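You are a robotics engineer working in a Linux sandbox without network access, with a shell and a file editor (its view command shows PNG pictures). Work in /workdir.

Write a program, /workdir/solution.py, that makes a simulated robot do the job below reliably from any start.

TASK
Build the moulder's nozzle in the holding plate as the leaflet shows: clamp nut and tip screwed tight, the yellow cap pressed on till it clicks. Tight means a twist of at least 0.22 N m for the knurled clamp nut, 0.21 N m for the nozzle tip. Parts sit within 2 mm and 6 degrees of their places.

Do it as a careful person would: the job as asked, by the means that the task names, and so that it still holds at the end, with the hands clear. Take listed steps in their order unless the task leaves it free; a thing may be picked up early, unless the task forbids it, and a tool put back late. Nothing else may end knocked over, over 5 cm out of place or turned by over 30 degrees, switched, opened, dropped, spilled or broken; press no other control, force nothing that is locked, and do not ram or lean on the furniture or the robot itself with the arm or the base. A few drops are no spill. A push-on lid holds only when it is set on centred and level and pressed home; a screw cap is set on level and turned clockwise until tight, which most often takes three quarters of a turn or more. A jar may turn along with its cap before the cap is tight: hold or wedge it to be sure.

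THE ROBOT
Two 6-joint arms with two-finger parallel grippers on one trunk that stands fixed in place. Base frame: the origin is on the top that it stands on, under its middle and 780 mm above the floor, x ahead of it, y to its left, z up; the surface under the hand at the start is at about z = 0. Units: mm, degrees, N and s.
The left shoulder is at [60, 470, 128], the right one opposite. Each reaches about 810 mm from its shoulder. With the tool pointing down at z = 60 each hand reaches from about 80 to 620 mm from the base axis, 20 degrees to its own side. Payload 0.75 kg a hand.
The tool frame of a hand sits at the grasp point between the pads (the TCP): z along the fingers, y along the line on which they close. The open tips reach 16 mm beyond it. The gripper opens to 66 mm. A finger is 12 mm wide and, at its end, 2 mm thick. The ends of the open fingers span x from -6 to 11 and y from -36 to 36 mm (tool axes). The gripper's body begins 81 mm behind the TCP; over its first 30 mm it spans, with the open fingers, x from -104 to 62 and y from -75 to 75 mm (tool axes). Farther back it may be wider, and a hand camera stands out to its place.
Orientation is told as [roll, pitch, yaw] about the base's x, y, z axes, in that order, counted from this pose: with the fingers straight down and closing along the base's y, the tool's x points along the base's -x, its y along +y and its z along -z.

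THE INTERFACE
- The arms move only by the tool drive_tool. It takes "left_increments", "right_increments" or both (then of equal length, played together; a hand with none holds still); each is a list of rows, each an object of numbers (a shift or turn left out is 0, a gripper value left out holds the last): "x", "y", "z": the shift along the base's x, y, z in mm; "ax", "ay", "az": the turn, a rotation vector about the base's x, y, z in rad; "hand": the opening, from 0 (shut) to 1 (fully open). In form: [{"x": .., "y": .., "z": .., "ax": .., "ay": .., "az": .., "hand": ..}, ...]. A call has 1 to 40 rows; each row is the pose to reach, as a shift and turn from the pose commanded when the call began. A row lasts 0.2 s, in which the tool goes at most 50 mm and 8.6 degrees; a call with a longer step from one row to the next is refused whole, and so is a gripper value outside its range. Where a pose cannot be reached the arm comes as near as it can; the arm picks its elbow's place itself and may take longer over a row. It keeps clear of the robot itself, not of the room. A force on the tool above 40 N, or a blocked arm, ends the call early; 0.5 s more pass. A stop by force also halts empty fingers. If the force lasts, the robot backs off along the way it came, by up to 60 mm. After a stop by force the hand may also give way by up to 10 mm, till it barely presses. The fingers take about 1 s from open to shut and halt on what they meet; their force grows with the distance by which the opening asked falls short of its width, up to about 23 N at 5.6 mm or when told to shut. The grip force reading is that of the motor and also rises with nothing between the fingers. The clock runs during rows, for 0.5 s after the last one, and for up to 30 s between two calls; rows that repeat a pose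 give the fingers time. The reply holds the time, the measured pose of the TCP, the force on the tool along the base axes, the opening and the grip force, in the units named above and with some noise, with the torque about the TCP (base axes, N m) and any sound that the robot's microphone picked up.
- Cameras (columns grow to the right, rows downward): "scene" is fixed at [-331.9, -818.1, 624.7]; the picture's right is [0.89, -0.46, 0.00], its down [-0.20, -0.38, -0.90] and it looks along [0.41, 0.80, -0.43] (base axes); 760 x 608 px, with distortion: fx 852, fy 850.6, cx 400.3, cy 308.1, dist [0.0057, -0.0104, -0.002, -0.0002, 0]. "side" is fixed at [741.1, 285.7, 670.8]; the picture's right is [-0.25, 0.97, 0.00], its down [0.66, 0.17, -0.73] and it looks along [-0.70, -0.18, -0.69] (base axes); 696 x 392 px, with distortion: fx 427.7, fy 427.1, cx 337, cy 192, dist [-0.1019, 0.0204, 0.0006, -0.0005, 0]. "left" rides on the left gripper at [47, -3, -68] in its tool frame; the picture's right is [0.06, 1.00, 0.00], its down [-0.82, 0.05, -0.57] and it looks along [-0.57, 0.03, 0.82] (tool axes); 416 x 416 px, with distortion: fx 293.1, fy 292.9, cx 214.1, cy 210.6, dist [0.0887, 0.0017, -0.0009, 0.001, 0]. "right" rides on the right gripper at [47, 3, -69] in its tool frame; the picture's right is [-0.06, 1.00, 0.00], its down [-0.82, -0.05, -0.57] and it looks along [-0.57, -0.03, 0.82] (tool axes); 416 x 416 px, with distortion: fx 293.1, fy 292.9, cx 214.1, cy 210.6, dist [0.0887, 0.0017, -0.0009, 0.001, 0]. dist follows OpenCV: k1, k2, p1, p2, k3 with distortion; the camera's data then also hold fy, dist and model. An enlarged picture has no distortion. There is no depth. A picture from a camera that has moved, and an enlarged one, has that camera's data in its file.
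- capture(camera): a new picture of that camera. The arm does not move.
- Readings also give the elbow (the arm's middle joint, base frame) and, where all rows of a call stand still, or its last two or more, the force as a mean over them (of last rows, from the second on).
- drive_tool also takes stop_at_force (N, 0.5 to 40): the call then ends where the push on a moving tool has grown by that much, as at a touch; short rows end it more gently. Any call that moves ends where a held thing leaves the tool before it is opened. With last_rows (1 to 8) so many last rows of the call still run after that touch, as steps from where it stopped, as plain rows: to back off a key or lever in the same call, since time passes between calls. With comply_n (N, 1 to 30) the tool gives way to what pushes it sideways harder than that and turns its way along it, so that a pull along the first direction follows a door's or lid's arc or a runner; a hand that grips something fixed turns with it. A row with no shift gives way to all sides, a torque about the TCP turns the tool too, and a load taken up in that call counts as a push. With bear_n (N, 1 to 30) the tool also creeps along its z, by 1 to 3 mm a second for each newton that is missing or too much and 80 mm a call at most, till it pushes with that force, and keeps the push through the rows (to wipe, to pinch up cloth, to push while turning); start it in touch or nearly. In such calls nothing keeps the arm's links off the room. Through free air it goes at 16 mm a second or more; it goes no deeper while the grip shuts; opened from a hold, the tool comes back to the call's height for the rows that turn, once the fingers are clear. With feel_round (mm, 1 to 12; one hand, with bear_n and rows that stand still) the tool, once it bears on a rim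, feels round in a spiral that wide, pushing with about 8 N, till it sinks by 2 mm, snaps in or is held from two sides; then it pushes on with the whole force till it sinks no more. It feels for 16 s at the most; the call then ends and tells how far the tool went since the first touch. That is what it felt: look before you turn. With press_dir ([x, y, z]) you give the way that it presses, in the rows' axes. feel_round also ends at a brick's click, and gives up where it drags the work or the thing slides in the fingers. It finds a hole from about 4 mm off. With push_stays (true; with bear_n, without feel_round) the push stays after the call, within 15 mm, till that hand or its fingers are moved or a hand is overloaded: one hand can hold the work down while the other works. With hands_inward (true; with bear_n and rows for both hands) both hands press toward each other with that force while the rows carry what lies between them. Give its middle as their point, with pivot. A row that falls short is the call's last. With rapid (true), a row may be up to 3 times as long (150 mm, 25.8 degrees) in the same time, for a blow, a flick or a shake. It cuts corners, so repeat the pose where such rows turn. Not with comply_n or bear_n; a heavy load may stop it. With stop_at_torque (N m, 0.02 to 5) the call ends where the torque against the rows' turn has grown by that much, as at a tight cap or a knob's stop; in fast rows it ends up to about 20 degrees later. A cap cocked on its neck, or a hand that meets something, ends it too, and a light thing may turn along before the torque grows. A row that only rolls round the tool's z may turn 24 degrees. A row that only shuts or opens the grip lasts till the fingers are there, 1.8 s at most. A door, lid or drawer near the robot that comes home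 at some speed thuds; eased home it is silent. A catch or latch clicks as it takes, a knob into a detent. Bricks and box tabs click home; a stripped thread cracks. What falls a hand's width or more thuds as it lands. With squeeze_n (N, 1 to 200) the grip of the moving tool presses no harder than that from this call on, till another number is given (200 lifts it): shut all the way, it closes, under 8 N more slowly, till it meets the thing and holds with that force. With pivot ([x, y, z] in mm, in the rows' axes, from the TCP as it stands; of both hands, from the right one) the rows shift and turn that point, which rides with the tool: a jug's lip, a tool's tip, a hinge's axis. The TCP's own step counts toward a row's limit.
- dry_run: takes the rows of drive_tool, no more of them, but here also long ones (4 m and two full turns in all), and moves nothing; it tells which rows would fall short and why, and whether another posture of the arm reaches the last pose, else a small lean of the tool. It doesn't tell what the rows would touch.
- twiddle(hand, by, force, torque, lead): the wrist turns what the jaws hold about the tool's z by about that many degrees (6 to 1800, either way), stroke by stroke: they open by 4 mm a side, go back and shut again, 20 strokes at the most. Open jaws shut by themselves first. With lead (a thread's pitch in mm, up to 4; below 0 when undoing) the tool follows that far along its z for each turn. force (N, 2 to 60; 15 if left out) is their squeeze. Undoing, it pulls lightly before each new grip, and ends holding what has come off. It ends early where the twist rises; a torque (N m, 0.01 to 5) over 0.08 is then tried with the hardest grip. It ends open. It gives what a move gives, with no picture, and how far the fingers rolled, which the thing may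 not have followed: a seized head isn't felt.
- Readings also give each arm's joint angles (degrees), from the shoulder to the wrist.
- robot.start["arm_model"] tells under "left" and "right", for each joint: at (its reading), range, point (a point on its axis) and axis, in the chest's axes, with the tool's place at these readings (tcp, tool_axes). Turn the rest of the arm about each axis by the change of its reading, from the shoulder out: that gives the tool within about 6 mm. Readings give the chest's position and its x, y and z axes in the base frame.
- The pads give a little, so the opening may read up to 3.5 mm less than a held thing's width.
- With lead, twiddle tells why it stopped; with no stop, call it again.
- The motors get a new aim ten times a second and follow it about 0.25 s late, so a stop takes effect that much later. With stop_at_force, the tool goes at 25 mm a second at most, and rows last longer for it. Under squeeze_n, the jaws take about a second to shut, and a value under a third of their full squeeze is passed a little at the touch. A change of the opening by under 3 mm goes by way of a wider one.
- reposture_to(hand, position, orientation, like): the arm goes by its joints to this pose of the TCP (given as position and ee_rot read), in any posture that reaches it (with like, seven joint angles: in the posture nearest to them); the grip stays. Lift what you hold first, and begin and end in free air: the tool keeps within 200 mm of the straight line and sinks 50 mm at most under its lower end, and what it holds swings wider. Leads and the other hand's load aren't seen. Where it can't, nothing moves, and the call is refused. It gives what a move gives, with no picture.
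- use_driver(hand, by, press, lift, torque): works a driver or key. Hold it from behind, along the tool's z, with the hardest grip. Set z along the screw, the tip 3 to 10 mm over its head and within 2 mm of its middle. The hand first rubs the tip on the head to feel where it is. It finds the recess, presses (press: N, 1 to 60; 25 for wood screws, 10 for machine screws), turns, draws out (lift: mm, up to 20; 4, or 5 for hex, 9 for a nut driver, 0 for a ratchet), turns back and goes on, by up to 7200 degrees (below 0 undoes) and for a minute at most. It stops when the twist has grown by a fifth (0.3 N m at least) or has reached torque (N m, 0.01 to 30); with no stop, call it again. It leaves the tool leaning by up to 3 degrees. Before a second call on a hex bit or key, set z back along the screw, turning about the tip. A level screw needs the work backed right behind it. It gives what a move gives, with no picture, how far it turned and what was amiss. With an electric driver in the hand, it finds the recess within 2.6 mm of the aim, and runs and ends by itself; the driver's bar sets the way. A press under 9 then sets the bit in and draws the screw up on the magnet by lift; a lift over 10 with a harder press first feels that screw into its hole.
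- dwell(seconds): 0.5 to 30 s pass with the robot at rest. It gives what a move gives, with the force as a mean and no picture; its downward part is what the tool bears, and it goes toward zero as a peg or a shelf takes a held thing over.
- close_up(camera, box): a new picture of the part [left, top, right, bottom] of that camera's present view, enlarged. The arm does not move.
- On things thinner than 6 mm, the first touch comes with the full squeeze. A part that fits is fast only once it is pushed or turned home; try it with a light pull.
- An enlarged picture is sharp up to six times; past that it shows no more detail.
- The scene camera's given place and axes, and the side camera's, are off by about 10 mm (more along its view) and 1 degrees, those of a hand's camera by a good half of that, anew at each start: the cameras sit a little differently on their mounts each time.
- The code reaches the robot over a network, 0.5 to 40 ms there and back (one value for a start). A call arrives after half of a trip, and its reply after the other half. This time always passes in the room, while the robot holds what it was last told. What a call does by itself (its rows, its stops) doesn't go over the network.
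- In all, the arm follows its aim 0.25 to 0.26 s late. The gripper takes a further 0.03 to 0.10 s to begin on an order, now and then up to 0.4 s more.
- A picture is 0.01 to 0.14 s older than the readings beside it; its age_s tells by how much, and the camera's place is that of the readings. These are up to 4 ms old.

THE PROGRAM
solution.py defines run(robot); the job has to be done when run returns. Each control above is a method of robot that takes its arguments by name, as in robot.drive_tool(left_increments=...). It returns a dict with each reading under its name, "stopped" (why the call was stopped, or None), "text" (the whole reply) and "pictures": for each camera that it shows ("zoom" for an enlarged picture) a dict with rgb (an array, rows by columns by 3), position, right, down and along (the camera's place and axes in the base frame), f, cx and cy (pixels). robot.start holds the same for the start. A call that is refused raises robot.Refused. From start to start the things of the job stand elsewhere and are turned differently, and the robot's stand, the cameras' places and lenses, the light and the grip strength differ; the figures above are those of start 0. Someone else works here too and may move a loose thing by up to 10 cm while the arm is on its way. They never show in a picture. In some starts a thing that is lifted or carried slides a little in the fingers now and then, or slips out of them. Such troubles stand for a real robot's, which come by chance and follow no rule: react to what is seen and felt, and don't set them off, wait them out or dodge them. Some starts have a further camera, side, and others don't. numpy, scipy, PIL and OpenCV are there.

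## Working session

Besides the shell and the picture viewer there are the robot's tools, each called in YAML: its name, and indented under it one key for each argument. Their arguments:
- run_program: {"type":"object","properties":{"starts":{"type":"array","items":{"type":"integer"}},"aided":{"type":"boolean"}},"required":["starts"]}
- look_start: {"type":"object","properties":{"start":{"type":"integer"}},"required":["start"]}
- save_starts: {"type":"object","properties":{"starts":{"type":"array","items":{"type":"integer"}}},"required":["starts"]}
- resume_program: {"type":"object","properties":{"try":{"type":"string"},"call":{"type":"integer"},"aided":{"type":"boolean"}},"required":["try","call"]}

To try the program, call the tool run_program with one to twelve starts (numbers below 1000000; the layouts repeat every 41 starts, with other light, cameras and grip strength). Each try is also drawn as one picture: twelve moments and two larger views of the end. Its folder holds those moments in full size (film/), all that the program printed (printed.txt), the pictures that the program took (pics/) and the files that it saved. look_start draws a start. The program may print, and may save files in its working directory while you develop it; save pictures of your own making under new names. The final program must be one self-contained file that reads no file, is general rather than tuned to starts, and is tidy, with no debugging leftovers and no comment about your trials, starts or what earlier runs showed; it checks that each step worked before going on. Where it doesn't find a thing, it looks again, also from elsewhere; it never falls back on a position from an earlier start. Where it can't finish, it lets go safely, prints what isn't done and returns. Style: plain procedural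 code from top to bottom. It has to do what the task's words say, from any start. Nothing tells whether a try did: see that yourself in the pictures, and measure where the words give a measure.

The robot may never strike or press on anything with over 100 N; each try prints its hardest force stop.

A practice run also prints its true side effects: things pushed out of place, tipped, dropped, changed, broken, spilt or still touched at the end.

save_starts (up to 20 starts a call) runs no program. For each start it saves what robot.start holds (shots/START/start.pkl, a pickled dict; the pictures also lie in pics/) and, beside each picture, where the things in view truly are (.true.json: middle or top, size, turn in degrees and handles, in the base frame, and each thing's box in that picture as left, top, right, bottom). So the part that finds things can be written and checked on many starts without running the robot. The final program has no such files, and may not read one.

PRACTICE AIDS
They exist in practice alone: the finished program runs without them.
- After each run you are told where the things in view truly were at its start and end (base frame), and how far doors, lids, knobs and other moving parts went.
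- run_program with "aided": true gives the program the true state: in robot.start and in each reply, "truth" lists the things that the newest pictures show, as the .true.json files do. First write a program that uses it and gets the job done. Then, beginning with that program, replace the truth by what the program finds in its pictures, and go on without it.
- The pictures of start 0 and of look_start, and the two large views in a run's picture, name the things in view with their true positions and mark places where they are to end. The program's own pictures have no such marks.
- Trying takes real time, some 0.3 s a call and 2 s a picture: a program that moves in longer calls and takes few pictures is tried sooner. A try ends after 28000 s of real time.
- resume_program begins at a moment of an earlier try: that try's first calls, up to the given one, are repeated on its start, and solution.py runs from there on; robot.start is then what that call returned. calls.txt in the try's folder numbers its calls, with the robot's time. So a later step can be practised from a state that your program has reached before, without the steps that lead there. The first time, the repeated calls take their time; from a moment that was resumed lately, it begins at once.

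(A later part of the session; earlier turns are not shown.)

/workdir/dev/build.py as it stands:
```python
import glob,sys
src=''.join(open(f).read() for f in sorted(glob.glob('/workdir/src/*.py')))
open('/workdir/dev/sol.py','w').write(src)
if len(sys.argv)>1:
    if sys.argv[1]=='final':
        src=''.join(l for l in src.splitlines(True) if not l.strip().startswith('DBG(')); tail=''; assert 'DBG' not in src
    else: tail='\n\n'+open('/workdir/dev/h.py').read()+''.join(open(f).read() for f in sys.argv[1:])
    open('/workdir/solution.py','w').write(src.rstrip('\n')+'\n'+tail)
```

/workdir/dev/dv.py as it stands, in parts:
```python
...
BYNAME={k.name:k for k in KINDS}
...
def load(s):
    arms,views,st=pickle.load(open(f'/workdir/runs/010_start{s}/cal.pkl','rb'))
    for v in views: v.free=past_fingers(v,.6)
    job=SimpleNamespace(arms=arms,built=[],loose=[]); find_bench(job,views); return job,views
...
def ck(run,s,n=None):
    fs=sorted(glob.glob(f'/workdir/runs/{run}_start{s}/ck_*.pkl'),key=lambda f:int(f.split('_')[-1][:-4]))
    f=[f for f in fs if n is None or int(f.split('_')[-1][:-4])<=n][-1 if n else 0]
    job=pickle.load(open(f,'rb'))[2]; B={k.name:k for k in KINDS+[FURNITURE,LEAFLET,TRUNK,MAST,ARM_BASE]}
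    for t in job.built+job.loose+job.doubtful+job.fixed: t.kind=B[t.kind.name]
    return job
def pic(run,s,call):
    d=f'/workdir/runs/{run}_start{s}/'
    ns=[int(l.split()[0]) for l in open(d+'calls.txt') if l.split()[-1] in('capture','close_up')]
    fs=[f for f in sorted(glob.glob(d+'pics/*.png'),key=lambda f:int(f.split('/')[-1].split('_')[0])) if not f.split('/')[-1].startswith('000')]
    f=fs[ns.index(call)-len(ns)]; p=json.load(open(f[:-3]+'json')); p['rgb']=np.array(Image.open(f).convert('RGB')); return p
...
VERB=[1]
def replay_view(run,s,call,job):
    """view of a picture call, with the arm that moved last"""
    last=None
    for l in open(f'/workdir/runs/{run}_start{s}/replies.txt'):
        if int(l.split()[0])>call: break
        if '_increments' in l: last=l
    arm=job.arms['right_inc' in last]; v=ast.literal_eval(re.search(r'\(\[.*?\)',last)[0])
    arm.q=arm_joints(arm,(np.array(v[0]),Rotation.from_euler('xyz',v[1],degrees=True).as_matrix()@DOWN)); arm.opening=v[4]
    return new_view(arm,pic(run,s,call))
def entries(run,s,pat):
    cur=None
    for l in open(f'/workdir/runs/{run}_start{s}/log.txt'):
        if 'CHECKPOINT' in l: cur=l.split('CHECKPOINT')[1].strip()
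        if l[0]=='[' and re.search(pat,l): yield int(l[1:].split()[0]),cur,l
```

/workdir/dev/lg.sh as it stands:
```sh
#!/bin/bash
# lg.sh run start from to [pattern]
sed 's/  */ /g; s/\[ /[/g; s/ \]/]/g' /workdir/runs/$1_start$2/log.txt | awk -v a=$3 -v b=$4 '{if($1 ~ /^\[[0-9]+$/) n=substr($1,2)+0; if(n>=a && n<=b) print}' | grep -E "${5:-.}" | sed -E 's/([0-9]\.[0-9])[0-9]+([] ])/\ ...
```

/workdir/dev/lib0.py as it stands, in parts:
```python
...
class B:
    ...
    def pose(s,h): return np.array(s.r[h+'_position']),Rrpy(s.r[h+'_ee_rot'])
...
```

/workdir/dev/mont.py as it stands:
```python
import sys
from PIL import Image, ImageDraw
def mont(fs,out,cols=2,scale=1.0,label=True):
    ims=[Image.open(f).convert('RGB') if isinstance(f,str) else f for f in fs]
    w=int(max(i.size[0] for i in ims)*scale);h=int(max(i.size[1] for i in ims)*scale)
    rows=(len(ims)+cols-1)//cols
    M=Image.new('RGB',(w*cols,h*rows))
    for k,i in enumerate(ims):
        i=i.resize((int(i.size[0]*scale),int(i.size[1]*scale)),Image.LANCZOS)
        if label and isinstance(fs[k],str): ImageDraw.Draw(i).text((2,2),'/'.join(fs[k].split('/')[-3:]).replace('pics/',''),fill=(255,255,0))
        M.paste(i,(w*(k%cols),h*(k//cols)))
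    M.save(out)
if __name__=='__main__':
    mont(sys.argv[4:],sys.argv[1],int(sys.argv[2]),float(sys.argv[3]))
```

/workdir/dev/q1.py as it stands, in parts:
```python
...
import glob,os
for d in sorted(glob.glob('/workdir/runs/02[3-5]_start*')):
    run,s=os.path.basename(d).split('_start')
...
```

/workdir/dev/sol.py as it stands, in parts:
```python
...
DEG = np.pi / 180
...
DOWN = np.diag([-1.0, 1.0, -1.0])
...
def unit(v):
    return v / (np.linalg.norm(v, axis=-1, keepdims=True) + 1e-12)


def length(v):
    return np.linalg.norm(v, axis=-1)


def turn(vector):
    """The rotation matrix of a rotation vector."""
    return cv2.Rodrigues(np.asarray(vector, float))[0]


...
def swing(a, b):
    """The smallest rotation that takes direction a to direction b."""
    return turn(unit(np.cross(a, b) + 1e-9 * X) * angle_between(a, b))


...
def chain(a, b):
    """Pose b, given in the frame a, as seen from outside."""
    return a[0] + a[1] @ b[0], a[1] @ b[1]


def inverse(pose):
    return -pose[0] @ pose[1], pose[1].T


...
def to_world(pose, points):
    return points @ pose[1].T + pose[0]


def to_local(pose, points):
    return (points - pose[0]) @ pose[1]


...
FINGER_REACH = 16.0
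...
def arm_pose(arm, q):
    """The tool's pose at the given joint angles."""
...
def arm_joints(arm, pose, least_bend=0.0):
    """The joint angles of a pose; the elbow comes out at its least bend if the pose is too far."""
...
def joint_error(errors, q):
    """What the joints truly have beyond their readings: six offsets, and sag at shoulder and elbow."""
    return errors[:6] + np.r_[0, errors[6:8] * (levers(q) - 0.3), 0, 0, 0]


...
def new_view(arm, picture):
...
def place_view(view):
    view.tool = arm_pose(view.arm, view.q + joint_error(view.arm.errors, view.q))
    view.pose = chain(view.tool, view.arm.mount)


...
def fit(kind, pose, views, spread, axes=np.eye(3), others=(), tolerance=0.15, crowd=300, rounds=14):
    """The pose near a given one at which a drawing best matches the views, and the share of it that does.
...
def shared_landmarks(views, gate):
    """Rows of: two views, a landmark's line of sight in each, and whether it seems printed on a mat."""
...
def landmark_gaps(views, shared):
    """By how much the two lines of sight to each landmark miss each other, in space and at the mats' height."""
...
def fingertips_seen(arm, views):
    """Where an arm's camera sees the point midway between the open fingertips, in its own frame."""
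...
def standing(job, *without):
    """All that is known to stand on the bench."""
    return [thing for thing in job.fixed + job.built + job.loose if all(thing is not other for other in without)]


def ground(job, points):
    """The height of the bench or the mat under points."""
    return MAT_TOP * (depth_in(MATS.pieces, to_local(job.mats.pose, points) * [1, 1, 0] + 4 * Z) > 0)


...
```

```bash
cd /workdir/dev && python3 build.py && cat > q2.py <<'E'
from dv import *
import sys
def job_picks(run,s):
    want=None
    for call,cur,l in entries(run,s,'WANT|pick '):
        if 'WANT' in l:
            m=re.search(r'WANT (.*?) \[(.*?)\] (\S+)',l); want=(BYNAME[m[1]],np.array(m[2].split(),float),float(m[3])); continue
        kind,p,tl=want
        if tl>0 or kind.period: continue
        job=ck(run,s,call); v=replay_view(run,s,call,job)
        others=[t for t in standing(job) if length(t.pose[0]-p)>12]
        a,sa=fit(kind,(p,np.eye(3)),[v],(2.5,2.5,.5,0,0,0),others=others)
        line=unit(a[0]+kind.middle-v.pose[0])
        b,sb=fit(kind,a,[v],(.8,.8,5,0,0,0),swing(Z,line),others=others)
        c,sc=fit(kind,(p,np.eye(3)),[v],(2.5,2.5,3,0,0,0),others=others)
        print(run,s,call,v.arm.side[0],kind.name[:10].ljust(10),p.round(),f'{sa:.2f}',(a[0]-p).round(1),f'{sb:.2f}',(b[0]-p).round(1),f'{sc:.2f}',(c[0]-p).round(1))
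for a in sys.argv[1:]: job_picks(*a.split(':'))
E
(python3 q2.py 025:32 > /tmp/a1 &  python3 q2.py 024:30 024:11 025:9 025:38 > /tmp/a2; wait); cat /tmp/a1 /tmp/a2 | sed 's/  */ /g'
```

```text
025 32 68 l melt filte [336. -60. 8.] 0.42 [ 0.5 1.3 -0.7] 0.63 [ 2.5 -2.8 -9. ] 0.63 [ 2.5 -2.8 -9. ]
025 32 83 l melt filte [336. -59. 8.] 0.40 [ 0.9 0.7 -1.5] 0.57 [ 1.6 -3.4 -8.5] 0.62 [ 1.6 -3.6 -8.9]
025 32 109 l mixing ele [ 82. 231. 0.] 0.79 [ 0.8 -0.2 -0.8] 0.79 [ 0.9 -0.2 -0.9] 0.79 [ 0.9 -0.2 -1. ]
025 32 138 l mixing ele [188. -54. 2.] 0.74 [-0.2 0.1 -0.9] 0.74 [-0.2 0.1 -1. ] 0.74 [-0.2 0.1 -1. ]
025 32 168 l mixing ele [180. -87. 8.] 0.38 [ 2. 0.4 -0.9] 0.67 [ 2.4 -3.4 -8.3] 0.68 [ 2.3 -3.4 -8.3]
025 32 186 l mixing ele [179. -87. 8.] 0.48 [ 1.8 -0.6 -1.8] 0.71 [ 2.4 -3.5 -7.8] 0.71 [ 2.4 -3.6 -7.9]
025 32 213 l mixing ele [179. -88. 8.] 0.48 [ 2.2 -1.9 -1.2] 0.75 [ 1.3 -2.3 -8.2] 0.75 [ 1.3 -2.3 -8.2]
025 32 235 l mixing ele [257. -24. 2.] 0.80 [-0.1 0.9 -0.9] 0.80 [-0.3 0.9 -1.2] 0.80 [-0.3 0.9 -1.2]
025 32 280 l mixing ele [244. -21. 8.] 0.55 [ 3.1 -3.2 -1.3] 0.79 [ 3.7 -5.2 -7.5] 0.79 [ 3.7 -5.2 -7.4]
025 32 304 l insulating [221. 245. 8.] 0.78 [ 0.6 -0.8 -0.5] 0.78 [ 0.6 -0.8 -0.5] 0.79 [ 0.6 -0.9 -0.7]
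025 32 466 l knurled cl [360. 248. 8.] 0.65 [ 0.8 -0.8 -0.1] 0.65 [ 0.8 -0.8 -0.1] 0.65 [ 0.8 -0.8 -0.1]
025 32 542 l copper sea [ 248. -121. 8.] 0.31 [-2. 2.8 -1.1] 0.61 [ 1.4 -2.6 -9.3] 0.40 [ 0.5 -0.9 -5.1]
025 32 561 l copper sea [ 247. -121. 8.] 0.31 [-0.6 4.3 -0.4] 0.59 [ 1.9 -2.9 -9. ] 0.59 [ 1.7 -2.3 -8.4]
025 32 579 l copper sea [ 247. -121. 8.] 0.34 [-1.2 3.2 -0.8] 0.59 [ 2.1 -2.8 -9.3] 0.40 [ 1.2 -0.6 -4.3]
025 32 607 l copper sea [ 247. -121. 8.] 0.30 [-2.4 2.3 -0.7] 0.61 [ 2.4 -2.8 -9. ] 0.61 [ 2.3 -2.8 -8.9]
025 32 622 l copper sea [ 245. -122. 8.] 0.32 [-2.4 -0.6 -0.9] 0.64 [ 3. -3.9 -9.1] 0.64 [ 3. -3.9 -9.1]
025 32 638 l copper sea [ 246. -121. 8.] 0.32 [-2. 0.3 -0.6] 0.64 [ 2.5 -4.1 -9.2] 0.64 [ 2.5 -4.1 -9.2]
025 32 652 l copper sea [ 245. -121. 8.] 0.37 [ 1.8 -3.4 0.2] 0.68 [ 1.6 -3. -8.8] 0.43 [ 1.5 -3.2 -2.9]
025 32 681 l copper sea [ 239. -136. 8.] 0.33 [-3.7 0.6 -1. ] 0.59 [ 3.6 -3.4 -8.8] 0.60 [ 3.3 -3.1 -8.4]
025 32 695 r copper sea [ 246. -145. 8.] 0.66 [-2. -2.3 -0.4] 0.66 [-2.2 -2.4 -0.6] 0.66 [-2.2 -2.4 -0.5]
025 32 717 l copper sea [238. -62. 8.] 0.34 [-0.5 1.9 0.8] 0.68 [ 2.7 -2.8 -7.6] 0.67 [ 2.6 -2.8 -7.5]
025 32 732 l copper sea [238. -62. 8.] 0.31 [ 1.5 -2.8 0.3] 0.69 [ 2.2 -3.2 -8. ] 0.69 [ 2.2 -3.2 -8. ]
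025 32 750 l copper sea [237. -62. 8.] 0.36 [ 2.9 -2.9 0.8] 0.67 [ 1.2 -2.9 -9.5] 0.36 [ 2.9 -2.9 0.9]
025 32 767 l copper sea [237. -63. 8.] 0.34 [ 2.9 -2.2 -0.3] 0.70 [ 1.3 -3.2 -9.8] 0.69 [ 1.3 -3.2 -9.7]
025 32 891 l tip cap [369. -92. 8.] 0.37 [-8.7 1.7 -0.9] 0.62 [-4.1 -3.4 -7.2] 0.63 [-3.9 -3.5 -7.3]
025 32 908 l tip cap [363. -94. 8.] 0.36 [-0.3 4.4 -1.1] 0.64 [ 2.1 -0.9 -6.6] 0.64 [ 2.1 -0.9 -6.7]
025 32 938 l tip cap [ 375. -109. 8.] 0.51 [-1.8 3.1 -2.1] 0.70 [ 2.1 -1.8 -7.9] 0.71 [ 2.3 -2. -8.1]
024 30 106 r melt filte [159. -45. 0.] 0.68 [-0.6 -0.8 0.1] 0.66 [-0.2 -1. 1.1] 0.68 [-0.6 -0.8 0.2]
024 30 133 r mixing ele [ 89. -248. 0.] 0.84 [-0.1 -0.4 -0.7] 0.86 [-0.3 -0.2 -1.4] 0.86 [-0.4 -0.2 -1.4]
024 30 155 r mixing ele [ 42. -67. 0.] 0.89 [-0. 0.6 -0.4] 0.89 [-0. 0.6 -0.4] 0.89 [-0. 0.6 -0.4]
024 30 180 r mixing ele [ 263. -213. 8.] 0.79 [-0.1 0.8 1.1] 0.79 [-0.1 0.8 1.1] 0.79 [-0.1 0.8 1.1]
024 30 233 l insulating [223. 150. 8.] 0.81 [-1.3 -0.4 -3. ] 0.83 [-1.4 -0.5 -3.4] 0.84 [-1.4 -0.5 -3.3]
024 30 372 l knurled cl [361. 151. 8.] 0.44 [ 2.4 1.9 -0.1] 0.58 [ 1. -0.1 -4.2] 0.58 [ 1. -0.1 -4.2]
024 30 884 r copper sea [ 103. -203. 0.] 0.64 [-0.3 2.9 -0.5] 0.64 [-0.3 2.9 -0.5] 0.64 [-0.3 2.9 -0.7]
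024 30 990 r tip cap [ 280. -135. 8.] 0.66 [0.9 1.6 1.3] 0.63 [0.9 1.6 1.6] 0.65 [0.8 1.5 1.6]
024 11 109 r melt filte [ 351. -130. 8.] 0.50 [-0.1 -0.4 -0.1] 0.53 [ 1.1 1. -2.3] 0.53 [ 1.1 0.9 -2.3]
024 11 135 r mixing ele [118. 3. 0.] 0.75 [ 0.2 0.2 -1.1] 0.74 [ 0.3 0.1 -1.2] 0.74 [ 0.3 0.1 -1.2]
024 11 157 r mixing ele [114. -58. 0.] 0.77 [-0.9 0.2 -0.8] 0.78 [-1.2 0.2 -1.2] 0.78 [-1.1 0.2 -1.1]
024 11 177 r mixing ele [ 174. -296. 0.] 0.75 [ 0.6 -0.1 -1. ] 0.75 [ 0.8 -0.4 -1.7] 0.75 [ 0.7 -0.2 -1.3]
024 11 202 r mixing ele [ 197. -223. 8.] 0.75 [-0.3 0.3 -0.9] 0.75 [-0.3 0.4 -1. ] 0.75 [-0.3 0.4 -1.2]
024 11 222 l insulating [216. 145. 8.] 0.74 [ 0.3 -0.9 -1.3] 0.74 [ 0.3 -0.9 -1.3] 0.74 [ 0.3 -0.9 -1.3]
024 11 346 l knurled cl [355. 146. 8.] 0.65 [ 1. 0.4 -2.5] 0.65 [ 0.9 0.2 -2.9] 0.65 [ 0.9 0.2 -2.8]
024 11 949 r copper sea [ 282. -175. 8.] 0.67 [ 1.7 0.7 -2.5] 0.67 [ 2. 0.7 -2.8] 0.68 [ 1.8 0.7 -2.6]
025 9 69 l melt filte [198. 35. 0.] 0.63 [-0.7 0.5 -1.2] 0.53 [-2.3 0.4 -4.7] 0.66 [-1.1 0.5 -2.2]
025 9 90 l mixing ele [127. -7. 0.] 0.72 [ 0.6 1.3 -1. ] 0.72 [ 0.9 1.5 -1.7] 0.72 [ 0.6 1.3 -1.1]
025 9 119 r mixing ele [ 103. -318. 0.] 0.82 [ 0.3 -0.1 -0.9] 0.82 [ 0.3 -0.1 -0.9] 0.82 [ 0.3 -0.1 -0.8]
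025 9 141 r mixing ele [ 62. 114. 0.] 0.75 [-0.5 0.7 -0.2] 0.74 [-0.6 0.9 -0.7] 0.74 [-0.6 0.8 -0.5]
025 9 167 r mixing ele [183. 80. 0.] 0.80 [-0. -0.7 -0.9] 0.80 [ 0.1 -0.7 -1.1] 0.79 [ 0.1 -0.7 -1.1]
025 9 188 l insulating [219. 145. 8.] 0.79 [ 0.7 -0.4 -1.6] 0.78 [ 0.7 -0.3 -1.5] 0.79 [ 0.7 -0.4 -1.6]
025 9 303 l knurled cl [223. 316. 0.] 0.61 [-0.6 1.3 0. ] 0.60 [-0.6 1.2 0.1] 0.61 [-0.6 1.3 0. ]
025 9 486 r copper sea [ 254. -235. 8.] 0.65 [-0.2 0.4 -1.7] 0.59 [-0.2 0.8 -2. ] 0.66 [-0.2 0.7 -2.1]
025 9 586 r tip cap [ 123. -149. 0.] 0.70 [-0.1 -0.2 -0.2] 0.70 [-0.1 -0.2 -0.1] 0.70 [-0.1 -0.2 -0.2]
025 38 65 l melt filte [130. 44. 0.] 0.68 [ 0.4 -2.4 -0.7] 0.68 [ 0.3 -2.5 -1.1] 0.68 [ 0.3 -2.5 -1.1]
025 38 87 r mixing ele [ 322. -128. 8.] 0.71 [0.4 0.3 0.3] 0.71 [0.4 0.3 0.3] 0.72 [0.4 0.3 0.3]
025 38 114 r mixing ele [ 261. -204. 8.] 0.03 [ 8.6 4.2 -0.3] 0.03 [ 8.9 4.2 -0. ] 0.03 [ 7.5 4.2 -3.8]
025 38 130 r mixing ele [ 201. -223. 8.] 0.79 [-0.7 0.7 -1. ] 0.79 [-0.7 0.9 -1.3] 0.79 [-0.7 0.9 -1.3]
025 38 153 r mixing ele [ 161. -122. 0.] 0.79 [-0.7 -0.3 -1.1] 0.77 [-1. -0.5 -1.8] 0.79 [-0.7 -0.4 -1.2]
025 38 397 r mixing ele [ 113. -105. 0.] 0.77 [-0.5 0.3 -1.7] 0.78 [-0.6 0.5 -2.1] 0.78 [-0.6 0.5 -2.1]
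025 38 423 l mixing ele [125. 107. 0.] 0.81 [ 0.3 0.3 -0.7] 0.81 [ 0.3 0.3 -0.7] 0.81 [ 0.3 0.3 -0.7]
025 38 448 l mixing ele [136. 86. 0.] 0.82 [ 0.4 0.5 -0.8] 0.83 [ 0.5 0.6 -1.1] 0.83 [ 0.5 0.6 -1.1]
025 38 473 l mixing ele [111. 123. 0.] 0.79 [ 0.5 -0.4 -0.1] 0.79 [ 0.5 -0.4 -0.3] 0.79 [ 0.5 -0.4 -0.3]
```

```bash
cd /workdir/dev && head -3 ../runs/025_start32/replies.txt | cut -c1-420; head -5 ../runs/025_start32/calls.txt; cat > q3.py <<'E'
from dv import *
import sys,os
VERB[0]=0
def survey_views(run,s,job):
    views=[]
    for l in open(f'/workdir/runs/{run}_start{s}/replies.txt'):
        n=int(l.split()[0])
        if len(views)>=20: break
        vs=[ast.literal_eval(x) for x in re.findall(r'\(\[.*?\)',l)[:2]]
        calls=dict((int(x.split()[0]),x.split()[-1]) for x in open(f'/workdir/runs/{run}_start{s}/calls.txt') if x.split()[0].isdigit())
        if calls[n+1]!='capture': continue
        for k,(arm,v) in enumerate(zip(job.arms,vs)):
            arm.q=arm_joints(arm,(np.array(v[0]),Rotation.from_euler('xyz',v[1],degrees=True).as_matrix()@DOWN)); arm.opening=v[4]
            views.append(new_view(arm,pic(run,s,n+1+k)))
    return views
def picks(run,s):
    want=None; out=[]
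    for call,cur,l in entries(run,s,'WANT|pick '):
        if 'WANT' in l:
            m=re.search(r'WANT (.*?) \[(.*?)\] (\S+)',l); want=(BYNAME[m[1]],np.array(m[2].split(),float),float(m[3])); continue
        kind,p,tl=want
        if tl>0 or kind.period or any(length(o['p']-p)<6 for o in out): continue
        job=ck(run,s,call); v=replay_view(run,s,call,job)
        others=[t for t in standing(job) if length(t.pose[0]-p)>12]
        a,sa=fit(kind,(p,np.eye(3)),[v],(2.5,2.5,.5,0,0,0),others=others)
        b,sb=fit(kind,a,[v],(.8,.8,5,0,0,0),swing(Z,unit(a[0]+kind.middle-v.pose[0])),others=others)
        if sb>sa: a,sa=b,sb
        if sa>.55: out.append(dict(arm=v.arm.side=='right',q=v.q,local=to_local(v.pose,a[0]),p=p,g=float(ground(job,a[0])),name=kind.name))
    return out
for d in sorted(glob.glob('/workdir/runs/02[3-5]_start*'))[int(sys.argv[1])::2]:
    run,s=os.path.basename(d).split('_start')
    try: job=ck(run,s)
    except Exception: continue
    views=survey_views(run,s,job)
    shared=shared_landmarks(views,30); tips=[fingertips_seen(arm,views) for arm in job.arms]
    for v in views: v.rgb=v.free=v.distances=None
    pickle.dump((job.arms,views,shared,tips,picks(run,s)),open(f'/tmp/cal_{run}_{s}.pkl','wb'))
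E
time (python3 q3.py 0 & python3 q3.py 1; wait); ls /tmp/cal_* | wc -l
```

```text
1 1.8 drive_tool {'left_increments': 6, 'right_increments': 6} ([302.2, 230.1, 218.8], [0.0, 25.0, 0.1], [0.2, -0.5, 2.2], [-0.02, -0.2, 0.06], 65.6) ([300.3, -60.2, 189.6], [-0.5, 20.1, -0.3], [-1.8, -2.3, -0.1], [0.12, -0.22, -0.05], 66.0) None []
4 3.7 drive_tool {'left_increments': 7, 'right_increments': 7} ([147.8, 299.4, 220.8], [0.2, 29.9, 0.0], [4.6, -3.2, 3.7], [0.18, 0.1, -0.11], 65.6) ([150.0, -1.2, 203.0], [0.4, 25.0, 0.4], [5.5, 13.9, 3.3], [-0.23, -0.06, 0.08], 66.0) None []
7 5.7 drive_tool {'left_increments': 7, 'right_increments': 7} ([131.5, 149.2, 218.3], [-0.1, 30.0, -0.1], [-2.9, 6.8, -2.7], [0.22, 0.06, -0.14], 65.6) ([132.0, -149.5, 219.1], [-0.1, 29.9, 0.0], [5.2, 7.9, 2.4], [-0.21, -0.01, 0.06], 66.0) None []
1 1.8 s drive_tool
2 1.8 s capture
3 1.8 s capture
4 3.7 s drive_tool
5 3.7 s capture
23Traceback (most recent call last):
  File "/workdir/dev/q3.py", line 34, in <module>
    views=survey_views(run,s,job)
  File "/workdir/dev/q3.py", line 10, in survey_views
    calls=dict((int(x.split()[0]),x.split()[-1]) for x in open(f'/workdir/runs/{run}_start{s}/calls.txt') if x.split()[0].isdigit())
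                                                          ~~~~^^^^^^^^^^^^^^^^^^^^^^^^^^^^^^^^^^^^^^^^^^^
FileNotFoundError: [Errno 2] No such file or directory: '/workdir/runs/023_start8/calls.txt'

real	2m12.401s
user	2m38.089s
sys	0m19.240s
```

```bash
cd /workdir/dev && sed -i "s|^for d in sorted(glob.glob('/workdir/runs/02\[3-5\]_start\*'))\[int(sys.argv\[1\])::2\]:|for d in [d for d in sorted(glob.glob('/workdir/runs/02[3-5]_start*')) if os.path.exists(d+'/calls.txt') and not os.path.exists('/tmp/cal_'+os.path.basename(d).replace('start','')+'.pkl')][int(sys.argv[1])::2]:|" q3.py && time (python3 q3.py 0 & python3 q3.py 1; wait); ls /tmp/cal_* | wc -l
cat > q4.py <<'E'
from dv import *
import sys,os
def recal(arms,views,shared,tips,sag,mean=(0,0),base=(1.5,2,2,3,2,2)):
    spread = np.tile(np.r_[np.array([*base, *sag]) * DEG, 3.5, 3.5, 9, np.full(3, 0.5 * DEG)], 2)
    guess=np.concatenate([np.r_[a.errors[:6],0,0,chain(inverse(a.given_mount),a.mount)[0],Rotation.from_matrix(chain(inverse(a.given_mount),a.mount)[1]).as_rotvec()] for a in arms])/spread
    def adopt(guess):
        for arm, values in zip(arms, (guess * spread).reshape(2, -1)):
            arm.errors = values[:8]+np.r_[np.zeros(6),mean]*DEG
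            arm.mount = chain(arm.given_mount, (values[8:11], turn(values[11:])))
        for view in views: place_view(view)
    def misfit(guess):
        adopt(guess)
        spatial, flat = landmark_gaps(views, shared)
        tip_gaps = [20 * (to_local(arm.mount, FINGER_REACH * Z) - seen) for arm, seen in zip(arms, tips)]
        return np.concatenate([spatial * weight * ~printed, (flat * (weight * printed)[:, None]).ravel(), guess, *tip_gaps])
    adopt(guess)
    for scale in (2,1,.7,.6):
        spatial, flat = landmark_gaps(views, shared)
        printed = (shared[:, 8] > 0) & (length(flat) < 3 * scale)
        weight = 1 / np.hypot(scale, np.where(printed, length(flat), spatial))
        guess = least_squares(misfit, guess, max_nfev=3).x; adopt(guess)
    return np.median(length(flat[printed]))
def zerr(arms,ps):
    return np.array([to_world(chain(arm_pose(arms[p['arm']],p['q']+joint_error(arms[p['arm']].errors,p['q'])),arms[p['arm']].mount),p['local'])[2]-p['g'] for p in ps])
if __name__=='__main__':
  for var in eval(sys.argv[1]):
    E=[];W=[];M=[]
    for f in sorted(glob.glob('/tmp/cal_*')):
        arms,views,shared,tips,ps=pickle.load(open(f,'rb'))
        if var: M.append(recal(arms,views,shared,tips,*var))
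        e=zerr(arms,ps); E+=list(e)
        if len(e) and abs(e).max()>3: W.append((f[9:-4],round(e[abs(e).argmax()],1)))
    E=np.array(E); print(var,len(E),'mean %.2f sd %.2f'%(E.mean(),E.std()),np.percentile(E,[1,5,95,99]),np.mean(M or [0]).round(3),[(a,float(b)) for a,b in W],flush=True)
E
time (python3 q4.py "[None,((.01,.01),),((.5,.5),)]" & python3 q4.py "[((.3,1.5),),((1,1),)]"; wait)
```

```text
35
None 279 mean -0.60 sd 2.09 [-8.29 -3.29  2.05  6.31] 0.0 [('023_14', 7.7), ('023_16', 3.1), ('023_20', -3.5), ('023_30', -3.4), ('023_5', 6.6), ('024_2', 3.7), ('024_30', -4.2), ('024_4', 6.2), ('025_32', -9.3), ('025_34', 6.0), ('025_45', 7.0)]
((0.01, 0.01),) 279 mean -0.24 sd 1.46 [-2.96 -1.92  1.95  6.38] 0.398 [('023_14', 8.0), ('023_20', -3.7), ('023_5', 7.4), ('024_11', -3.1), ('024_2', 3.4), ('024_30', -3.1), ('024_4', 6.1), ('025_34', 6.0), ('025_45', 7.4), ('025_53', 3.3)]
((0.3, 1.5),) 279 mean -0.42 sd 1.60 [-4.16 -2.78  1.91  6.23] 0.372 [('023_14', 7.9), ('023_20', -3.5), ('023_30', -3.4), ('023_5', 6.6), ('024_2', 3.6), ('024_30', -3.8), ('024_4', 6.1), ('025_32', -4.9), ('025_34', 6.0), ('025_45', 7.3), ('025_53', 3.1)]
((0.5, 0.5),) 279 mean -0.47 sd 1.81 [-6.14 -3.45  2.12  6.22] 0.367 [('023_14', 7.9), ('023_20', -3.5), ('023_30', -3.5), ('023_5', 6.6), ('024_2', 3.6), ('024_30', -4.2), ('024_4', 6.1), ('025_32', -7.0), ('025_34', 6.0), ('025_45', 7.3)]
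((1, 1),) 279 mean -0.55 sd 2.01 [-7.81 -3.47  2.16  6.21] 0.365 [('023_14', 7.8), ('023_20', -3.5), ('023_30', -3.5), ('023_5', 6.5), ('024_13', 3.0), ('024_2', 3.7), ('024_30', -4.4), ('024_4', 6.1), ('025_32', -8.7), ('025_34', 6.0), ('025_45', 7.2)]
real	0m46.710s
user	1m19.103s
sys	0m9.394s

real	3m14.169s
user	6m24.039s
sys	0m1.063s
```

```bash
cd /workdir/dev && sed -i 's/e=zerr(arms,ps); E+=list(e)/e=zerr(arms,ps); e=e[e<5]; E+=list(e)/' q4.py && export OMP_NUM_THREADS=1 OPENBLAS_NUM_THREADS=1 && time (python3 q4.py "[((.01,.01),),((.01,.01),(0,-1)),((.01,.01),(0,1))]" & python3 q4.py "[((.01,.01),(.5,0)),((.01,.01),(-.5,0)),((.1,.1),)]"; wait)
```

```text
((0.01, 0.01),) 274 mean -0.38 sd 1.09 [-2.97 -1.93  1.67  2.61] 0.398 [('023_20', -3.7), ('024_11', -3.1), ('024_2', 3.4), ('024_30', -3.1), ('025_53', 3.3)]
((0.01, 0.01), (0.5, 0)) 274 mean -0.45 sd 1.14 [-2.99 -2.23  1.55  2.68] 0.402 [('023_19', 3.1), ('023_20', -3.5), ('023_30', -3.1), ('024_2', 3.4), ('024_30', -3.2), ('025_53', 3.4)]
((0.01, 0.01), (-0.5, 0)) 274 mean -0.32 sd 1.18 [-3.09 -2.08  1.93  2.68] 0.406 [('023_20', -3.8), ('024_11', -3.4), ('024_2', 3.4), ('024_30', -3.1), ('025_53', 3.0)]
((0.01, 0.01), (0, -1)) 274 mean -0.52 sd 1.10 [-3.14 -2.15  1.52  2.45] 0.397 [('023_20', -3.8), ('023_30', -3.0), ('024_11', -3.3), ('024_2', 3.3), ('024_30', -3.3), ('025_53', 3.1)]
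((0.1, 0.1),) 274 mean -0.41 sd 1.10 [-2.99 -2.01  1.65  2.6 ] 0.39 [('023_20', -3.7), ('024_11', -3.0), ('024_2', 3.4), ('024_30', -3.2), ('025_53', 3.2)]
((0.01, 0.01), (0, 1)) 274 mean -0.23 sd 1.09 [-2.8  -1.77  1.83  2.77] 0.398 [('023_19', 3.1), ('023_20', -3.5), ('024_2', 3.5), ('025_53', 3.4)]
real	1m5.223s
user	2m7.365s
sys	0m1.791s
```

```bash
cd /workdir && cp -r src dev/src_025; for s in 49 10 26; do echo == $s; dev/lg.sh 025 $s 0 3000 "CHECKPOINT (kn|cop)|spins|push|twists|rolled" 170 | awk '/CHECKPOINT kn/{p=1; print last} /CHECKPOINT cop/{p=0} p{print} {last=$0}'; done
```

```text
== 49
[289 521s] spins [1.59 2.04 3.5 1.6] 0
[290 522s] CHECKPOINT knurled clamp nut
[323 581s] rolled True 239.87 0.04 43.7 [-0.3 0.0 -2.0]
[329 597s] rolled True 239.9 0.04 45.5 [-1.31 0.4 -5.4]
[334 614s] rolled True 239.73 0.09 43.7 [0.2 0.7 -7.7]
[339 629s] rolled True 239.66 0.01 45.3 [-0.6 0.1 -7.1]
[344 644s] rolled True 239.78 0.06 43.4 [-1.1 -0.1 -5.1]
[351 663s] rolled True 239.61 0.07 45.3 [-1.2 0.0 -5.3]
[357 675s] rolled False 35.75 -0.06 43.6 [-0.2 -0.2 -1.6]
[366 683s] twists [0.0, 0.11, 0.15, 0.22, 0.26, 0.34, 0.36, 0.49, 0.47]
[373 696s] spins [-1.41 -1.46 -11.4 52.1] 0
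[388 728s] spins [4.09 4.04 -5.9 52.1] 1
[390 732s] spins [4.09 4.04 -5.9 56.6] 0
[392 735s] spins [4.59 4.54 -5.9 58.1] 0
[405 755s] push True rest 6.5 -0.01 [-0.76 0.9 -2.6]
[407 756s] push True rest 0.5 -0.03 [-0.1 1.2 -2.58]
[412 765s] spins [4.59 5.04 5. 68.1] 0
[425 785s] push False rest 7.0 0.05 [0.53 0.3 -1.2]
[427 786s] push False rest 4.5 0.05 [0.34 0.7 -1.2]
[429 788s] push False rest 2.0 0.05 [0.15 1.0 -1.0]
[431 789s] push False rest 0.8 0.06 [0.13 1.2 -1.2]
[433 790s] push False rest 0.2 0.04 [0.1 1.13 -1.3]
[438 802s] spins [0.59 0.54 -1. 3.7] 0
[449 822s] push True rest 5.4 -0.08 [0.39 0.6 3.5]
[451 823s] push True rest 7.9 -0.08 [0.73 1.2 5.7]
[453 825s] push True rest 4.9 -0.03 [0.5 1.7 6.43]
[455 826s] push True rest -3.1 -0.05 [1.1 1.15 5.8]
[460 835s] spins [8.09 11.04 8.5 12.2] 0
[475 863s] push True rest 4.1 0.02 [-0.15 0.0 3.3]
[477 865s] push True rest 5.8 0.01 [0.46 0.5 5.1]
[479 866s] push True rest 6.3 0.05 [1.08 0.8 6.5]
[481 867s] push True rest 1.8 0.03 [1.48 1.4 6.1]
[483 868s] push True rest -1.3 -0.01 [1.33 0.6 7.1]
[488 878s] spins [0.72 -1.96 -4.5 -0.2] 0
[501 904s] push False rest 4.8 -0.08 [-0.13 0.8 2.4]
[503 905s] push False rest 2.3 -0.06 [0.02 1.3 4.4]
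[505 906s] push True rest 7.4 -0.1 [0.33 0.88 4.7]
[507 908s] push True rest 1.9 -0.05 [0.02 1.1 5.2]
[509 909s] push True rest -0.7 -0.08 [0.02 1.6 5.6]
[514 918s] spins [7.73 11.04 8.5 12.2] 0
[529 946s] push True rest 4.2 0.08 [0.47 1.2 4.9]
[531 948s] push True rest 6.9 0.05 [2.09 1.1 6.7]
[533 949s] push True rest 7.4 0.08 [2.12 1.4 7.3]
[535 950s] push True rest 2.4 0.06 [2.22 1.0 7.9]
[537 952s] push True rest -2.5 0.03 [1.92 0.4 6.8]
[552 982s] rolled False 109.65 -0.04 43.8 [-0.6 0.8 4.8]
[561 991s] twists [0.0, 0.17, 0.22, 0.23, 0.3, 0.3, 0.39, 0.47, 0.5]
[568 1002s] spins [-1.49 -3.46 -6. -1.7] 0
[582 1035s] spins [5.01 3.54 1. 5.2] 0
[584 1038s] spins [4.01 2.54 0.5 4.2] 0
[597 1061s] push True rest 2.5 0.03 [-0.26 0.9 2.7]
[599 1063s] push True rest 3.0 0.02 [-0.13 1.3 3.1]
[601 1064s] push True rest 2.3 0.05 [-0.36 1.3 3.0]
[603 1065s] push True rest 1.5 -0.03 [-0.51 0.6 3.0]
[605 1066s] push True rest 3.0 -0.03 [0. 0.79 2.3]
[607 1068s] push True rest -2.7 0.01 [0.05 1.0 3.4]
[612 1077s] spins [3.51 9.19 6.5 12.7] 0
[625 1102s] push True rest 4.7 0.01 [1.22 -0.3 -0.8]
[627 1103s] push True rest 6.7 0.01 [1.02 -0.1 1.1]
[629 1104s] push True rest 0.7 0.01 [-0.43 0.2 0.1]
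[635 1122s] spins [5.01 5.19 3. 3.7] 0
[645 1140s] push False rest 8.0 -0.02 [0.7 2.14 -2.9]
[647 1142s] push False rest 5.5 0.0 [0.48 1.75 -2.1]
[649 1143s] push False rest 3.0 -0.03 [0.6 1.75 -1.9]
[651 1144s] push False rest 1.3 -0.02 [0.55 1.6 -2.1]
[653 1145s] push False rest 0.4 -0.04 [0.57 1.7 -2.0]
[658 1154s] spins [4.51 4.69 5.0 28.2] 1
[660 1156s] spins [4.51 4.69 15.5 28.2] 0
[673 1179s] push False rest 7.0 0.02 [-0.78 0.5 -0.3]
[675 1180s] push False rest 4.5 0.0 [-0.44 0.51 0.2]
[677 1182s] push False rest 2.0 0.02 [-0.6 0.69 0.0]
[679 1183s] push False rest 0.8 -0.01 [-0.62 0.7 0.0]
[681 1184s] push True rest -23.3 0.06 [-0.62 0.6 -0.0]
[686 1194s] spins [5.51 5.19 1.2 -12.2] 0
[698 1217s] push False rest 5.8 -0.03 [2.21 3.9 -0.9]
[700 1218s] push False rest 3.3 -0.04 [1.43 3.3 -0.5]
[702 1220s] push False rest 1.4 -0.03 [1.09 2.0 -2.3]
[704 1221s] push True rest -15.0 0.01 [0.89 1.9 -2.5]
[709 1230s] spins [4.01 4.69 12.4 24.2] 0
[724 1259s] push False rest 7.0 0.01 [-1.38 1.5 0.6]
[726 1260s] push False rest 4.5 0.0 [-1.29 1.59 0.6]
[728 1262s] push False rest 2.0 0.01 [-1.19 1.4 0.3]
[730 1263s] push False rest 0.8 0.01 [-1.31 1.6 0.4]
[732 1264s] push True rest -7.8 0.03 [-1.64 1.8 -0.1]
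[749 1298s] rolled False 110.13 -0.1 43.7 [-0.34 0.3 -0.9]
[758 1307s] twists [0.0, 0.08, 0.23, 0.2, 0.23, 0.34, 0.38, 0.5, 0.47]
[765 1320s] spins [-1.49 -0.81 -2.2 -16.2] 0
== 10
[281 504s] spins [2.01 1.04 2.6 10.5] 0
[282 506s] CHECKPOINT knurled clamp nut
[313 569s] rolled True 239.48 0.05 45.0 [-1.3 -0.2 -1.4]
[319 585s] rolled True 239.71 0.05 45.7 [-1.4 -0.2 -1.7]
[327 606s] rolled True 239.91 0.06 43.4 [-1.8 0.3 -5.6]
[332 621s] rolled True 240.21 0.05 45.7 [-2.3 0.3 -4.0]
[337 638s] rolled False 150.96 -0.07 43.3 [-0.9 -3.8 -3.4]
[375 673s] twists [0.0, 0.11, 0.13, 0.16, 0.17, 0.14, 0.17, 0.1, 0.19, 0.19, 0.23, 0.23, 0.14, 0.18, 0.12, 0.17, 0.19, 0.18, 0.24, 0.19, 0.2, 0.22, 0.24, 0.18, 0.16, 0.18
[382 691s] rolled False 228.58 -0.08 45.6 [0. -0.0 -4.1]
[388 697s] twists [0.0, 0.1, 0.34, 0.41, 0.43, 0.42]
[395 710s] spins [-29.49 -34.46 2.6 31.5] 1
[397 714s] spins [-29.49 -34.46 -73.8 31.5] 0
[410 743s] spins [-24.99 -28.96 -73.8 37.0] 1
[412 745s] spins [-24.99 -28.96 -68.8 37.0] 0
[414 748s] spins [-23.99 -29.46 -68.8 37.0] 1
[416 750s] spins [-23.99 -29.46 -68.8 37.0] 1
[418 755s] spins [-23.99 -29.46 28.6 37.0] 0
[432 777s] push True rest 18.0 -0.19 [-0.51 -0.1 5.9]
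[434 779s] push True rest 13.0 -0.15 [-0.33 -0.2 6.7]
[436 780s] push True rest 11.0 -0.15 [0.77 -0.4 9.2]
[438 781s] push True rest 6.5 -0.15 [1.01 -0.2 10.0]
[440 782s] push True rest 3.5 -0.16 [0.98 -0.2 10.3]
[442 784s] push True rest 3.5 -0.17 [0.44 -0.7 11.8]
[444 785s] push True rest -3.4 -0.16 [0.83 -0.1 11.9]
[450 795s] spins [8.17 10.04 -7.8 97.0] 0
[462 818s] push True rest 5.4 0.07 [-1.01 0.0 4.9]
[464 819s] push True rest 5.4 0.11 [-0.69 0.2 6.1]
[466 820s] push True rest 4.9 0.05 [-0.62 0.5 5.0]
[468 822s] push True rest 3.4 0.0 [-0.19 1.11 7.0]
[470 823s] push True rest -1.0 0.05 [0.16 0.8 7.1]
[475 833s] spins [0.26 -3.46 -19.3 80.5] 0
[490 862s] push True rest 4.5 -0.1 [2.91 1.78 3.8]
[492 863s] push False rest 2.0 -0.13 [3.91 3.1 9.0]
[494 864s] push True rest 3.8 -0.12 [2.79 2.1 5.5]
[496 866s] push True rest 2.7 -0.15 [2.43 1.6 7.2]
[498 867s] push True rest -1.3 -0.13 [2.02 1.2 5.6]
[504 878s] spins [5.09 7.04 -7.3 80.5] 1
[506 882s] spins [5.09 7.04 -7.3 92.0] 0
[520 907s] push True rest 5.8 0.02 [0.4 1.27 5.3]
[522 909s] push True rest 4.3 0.05 [-1.08 1.4 2.5]
[524 910s] push True rest 8.4 0.01 [-1. 0.83 4.4]
[526 911s] push True rest 1.9 0.02 [-1.32 1.8 1.3]
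[528 912s] push True rest -1.7 0.03 [-1.64 2.1 -0.9]
[533 922s] spins [8.09 2.02 -12.3 80.5] 0
[546 946s] push True rest 3.3 0.17 [1.98 -0.2 6.7]
[548 947s] push True rest 1.5 0.07 [1.44 -0.8 4.3]
[550 949s] push True rest 0.5 0.11 [1.57 -1.5 4.9]
[556 959s] spins [4.79 1.02 -12.3 80.0] 0
[569 984s] push True rest 6.0 0.04 [-0.81 1.3 -0.8]
[571 985s] push True rest 3.5 -0.04 [-0.51 0.8 -0.3]
[573 987s] push True rest -0.9 -0.02 [-0.78 0.8 -0.4]
[587 1012s] rolled False 138.26 -0.07 43.6 [-0.5 -0.3 -4.1]
[596 1020s] twists [0.0, 0.1, 0.26, 0.36, 0.33, 0.45, 0.4, 0.47, 0.54]
[603 1031s] spins [1.29 -1.48 2.2 90.0] 0
[618 1064s] spins [6.79 4.52 8.2 97.0] 0
[620 1066s] spins [6.79 4.52 8.2 96.0] 0
[635 1093s] push True rest 2.3 0.11 [-0.86 1.8 5.9]
[637 1094s] push True rest 1.9 0.06 [-1.2 1.63 5.5]
[639 1096s] push True rest 1.3 0.06 [-1.25 1.4 5.9]
[641 1097s] push True rest 1.4 0.08 [-0.96 2.0 5.6]
[643 1098s] push True rest 1.5 0.13 [-1.1 2.02 5.4]
[645 1099s] push True rest 1.6 0.07 [-1.17 1.8 5.0]
[647 1101s] push True rest 1.1 0.12 [-0.73 1.8 5.4]
[649 1102s] push True rest -0.7 0.06 [-1.78 1.6 2.2]
[655 1120s] spins [4.84 2.02 6.7 95.5] 0
[667 1141s] push True rest 8.0 -0.01 [-0.3 2.78 -1.1]
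[669 1143s] push True rest 3.5 -0.07 [-0.1 3.95 2.1]
[671 1144s] push True rest -1.0 -0.09 [-0.53 3.7 2.1]
[676 1153s] spins [3.84 7.46 10.7 110.0] 0
[690 1179s] push True rest 5.0 0.04 [0.96 -0.2 0.0]
[692 1181s] push True rest 2.5 0.06 [0.6 -0.91 -0.2]
[694 1182s] push True rest 1.5 0.0 [0.9 -0.86 2.28]
[696 1183s] push True rest 1.1 0.01 [-0.42 -0.3 -0.9]
[698 1184s] push True rest -2.7 -0.02 [0.25 -0.8 1.2]
[703 1194s] spins [5.34 1.83 4.2 107.5] 0
[717 1220s] push True rest 4.2 0.0 [-1.75 1.92 1.1]
[719 1222s] push True rest 5.4 -0.02 [-1.65 1.8 3.0]
[721 1223s] push True rest -1.6 -0.07 [-2.64 1.5 0.9]
[726 1231s] spins [5.34 6.62 8.2 107.5] 1
[728 1234s] spins [5.34 6.62 8.2 129.0] 0
[741 1256s] push True rest 3.2 0.03 [-1.58 -0.0 -2.0]
[743 1257s] push True rest 2.9 0.0 [-1.44 -0.57 -2.0]
[745 1258s] push True rest 1.7 0.0 [-2.11 -0.33 -2.3]
[747 1260s] push True rest -0.3 0.04 [-1.57 0.0 -2.5]
[752 1269s] spins [5.34 5.12 4.1 136.0] 0
[765 1296s] push False rest 7.0 0.03 [-3.35 1.1 2.2]
[767 1298s] push False rest 4.5 0.02 [-3.28 1.3 2.3]
[769 1299s] push False rest 2.1 0.02 [-3.03 1.3 2.3]
[771 1300s] push False rest 0.8 0.04 [-2.8 1.35 2.4]
[773 1301s] push False rest 0.2 0.03 [-2.19 1.2 2.5]
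[788 1330s] rolled False 97.63 -0.1 43.5 [-1.08 2.0 2.3]
[798 1339s] twists [0.0, 0.14, 0.22, 0.25, 0.29, 0.31, 0.38, 0.41, 0.51, 0.51]
[805 1352s] spins [1.34 2.12 -0.3 8.7] 0
== 26
[408 711s] spins [1.46 0.83 -7.6 3.6] 0
[409 713s] CHECKPOINT knurled clamp nut
[440 769s] rolled True 239.53 0.05 45.3 [-1.1 -0.0 0.8]
[445 788s] rolled True 239.52 0.06 43.7 [-0.5 0.0 3.1]
[449 801s] rolled True 240.0 0.02 45.5 [-0.46 -0.1 3.3]
[453 820s] rolled True 239.81 0.04 45.2 [-0.5 -0.0 3.6]
[457 836s] rolled True 239.65 0.09 43.6 [-0.3 -0.0 3.7]
[461 850s] rolled True 239.26 0.14 45.6 [-0.3 -0.6 4.0]
[465 859s] rolled False 19.3 -0.09 43.8 [-0.13 -0.2 4.0]
[472 866s] twists [0.0, 0.14, 0.33, 0.35, 0.38, 0.44, 0.45]
[481 881s] spins [-4.54 -4.67 -12.1 -1.3] 0
[494 906s] spins [1.46 1.33 -6.1 4.6] 0
[496 908s] spins [1.96 2.33 -5.6 5.1] 0
[508 928s] push True rest 4.0 -0.06 [0.78 -0.0 4.5]
[510 929s] push True rest 5.8 -0.08 [0.7 0.17 3.1]
[512 930s] push True rest 6.3 -0.09 [1.05 0.3 5.8]
[514 932s] push True rest 0.3 -0.14 [1.08 0.4 5.6]
[519 940s] spins [1.18 3.33 -4.6 4.6] 0
[530 960s] push True rest 2.3 -0.05 [1.38 0.8 5.8]
[532 962s] push True rest 2.0 -0.15 [1.62 0.7 6.2]
[534 963s] push True rest 2.3 -0.07 [1.42 0.6 6.5]
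[536 964s] push True rest 2.9 -0.08 [1.59 0.7 6.6]
[538 966s] push True rest 3.3 -0.06 [2.19 0.7 7.2]
[540 967s] push True rest -0.1 -0.09 [1.86 1.3 7.6]
[545 976s] spins [2.07 3.83 -4.6 5.1] 1
[547 979s] spins [2.07 3.83 -3.6 5.1] 0
[558 998s] push False rest -26.0 0.0 [-0.79 -0.72 1.1]
[563 1006s] spins [2.57 3.83 -4. 8.6] 0
[573 1023s] push False rest 7.0 0.03 [0.61 0.7 -0.6]
[575 1025s] push False rest 4.5 0.02 [0.26 0.4 -0.8]
[577 1026s] push False rest 2.0 0.03 [0.06 0.2 -0.7]
[579 1027s] push False rest 0.8 0.03 [-0.25 0.7 -0.4]
[581 1029s] push False rest 0.2 0.02 [-0.23 0.9 -0.2]
[586 1038s] spins [2.57 4.33 12.2 25.6] 0
[598 1053s] push False rest 7.0 0.05 [2.07 3.3 -0.2]
[600 1055s] push False rest 4.5 0.05 [2.59 3.4 -0.3]
[602 1056s] push False rest 2.0 0.05 [2.68 3.6 -0.0]
[604 1058s] push False rest 0.8 0.03 [3. 3.33 -0.1]
[606 1059s] push False rest 0.2 0.01 [2.74 3.8 -0.0]
[611 1069s] spins [3.07 4.83 5.7 7.1] 0
[621 1088s] rolled False 97.78 -0.07 44.2 [0.7 -0.9 3.4]
[627 1094s] twists [0.0, 0.19, 0.28, 0.35, 0.43, 0.46]
[634 1105s] spins [1.07 2.83 3.2 5.6] 0
[647 1134s] spins [6.57 8.33 9.7 11.6] 0
[649 1136s] spins [7.57 9.33 9.7 12.1] 0
[663 1164s] push False rest 3.3 0.15 [-0.77 -0.1 2.6]
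[665 1165s] push False rest 1.5 0.13 [-0.65 -0.6 2.6]
[667 1166s] push False rest 0.5 0.11 [-0.39 -1.4 2.7]
[673 1179s] spins [2.78 -6.67 -6.2 -3.3] 0
[683 1197s] push True rest 8.5 0.0 [-0.92 2.23 2.6]
[685 1198s] push True rest 4.0 -0.04 [-1.29 1.4 1.4]
[687 1200s] push True rest 1.3 -0.07 [-2.03 0.8 1.0]
[689 1201s] push True rest -2.5 0.06 [-2.27 0.9 0.7]
[694 1209s] spins [1.78 6.3 7.21 11.6] 0
[704 1222s] push False rest 3.0 0.08 [1.61 1.9 -0.7]
[706 1224s] push False rest 1.3 0.0 [1.75 1.29 -0.9]
[708 1225s] push False rest 0.4 0.0 [1.65 1.44 -0.8]
[713 1236s] spins [1.78 6.3 6.69 -8.3] 0
[724 1254s] push True rest 8.0 0.01 [0.65 0.9 -1.2]
[726 1255s] push True rest 4.5 -0.04 [0.41 0.7 -1.3]
[728 1256s] push True rest -1.5 -0.01 [0.36 0.9 -1.5]
[733 1264s] spins [1.28 5.8 6.19 4.7] 0
[744 1284s] push True rest 2.5 -0.06 [1.99 0.7 6.5]
[746 1285s] push True rest 1.5 -0.09 [2.22 0.6 6.4]
[748 1286s] push True rest 2.1 -0.08 [1.84 0.9 6.4]
[750 1288s] push True rest 2.3 -0.08 [2.03 0.9 6.7]
[752 1289s] push True rest 3.0 -0.07 [1.98 1. 6.5]
[754 1290s] push True rest 0.8 -0.09 [2.14 0.9 6.8]
[759 1300s] spins [3.47 7.8 8.19 6.2] 0
[770 1314s] push False rest 3.6 0.09 [-0.39 1.2 0.4]
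[772 1316s] push False rest 1.6 0.07 [-0.02 1.6 0.0]
[774 1317s] push False rest 0.6 0.04 [-0.15 1.7 -0.9]
[786 1338s] rolled False 102.15 -0.1 44.5 [0.17 -0.8 4.]
[792 1344s] twists [0.0, 0.27, 0.33, 0.32, 0.44, 0.48]
[799 1354s] spins [0.47 1.34 1.6 -6.8] 0
```

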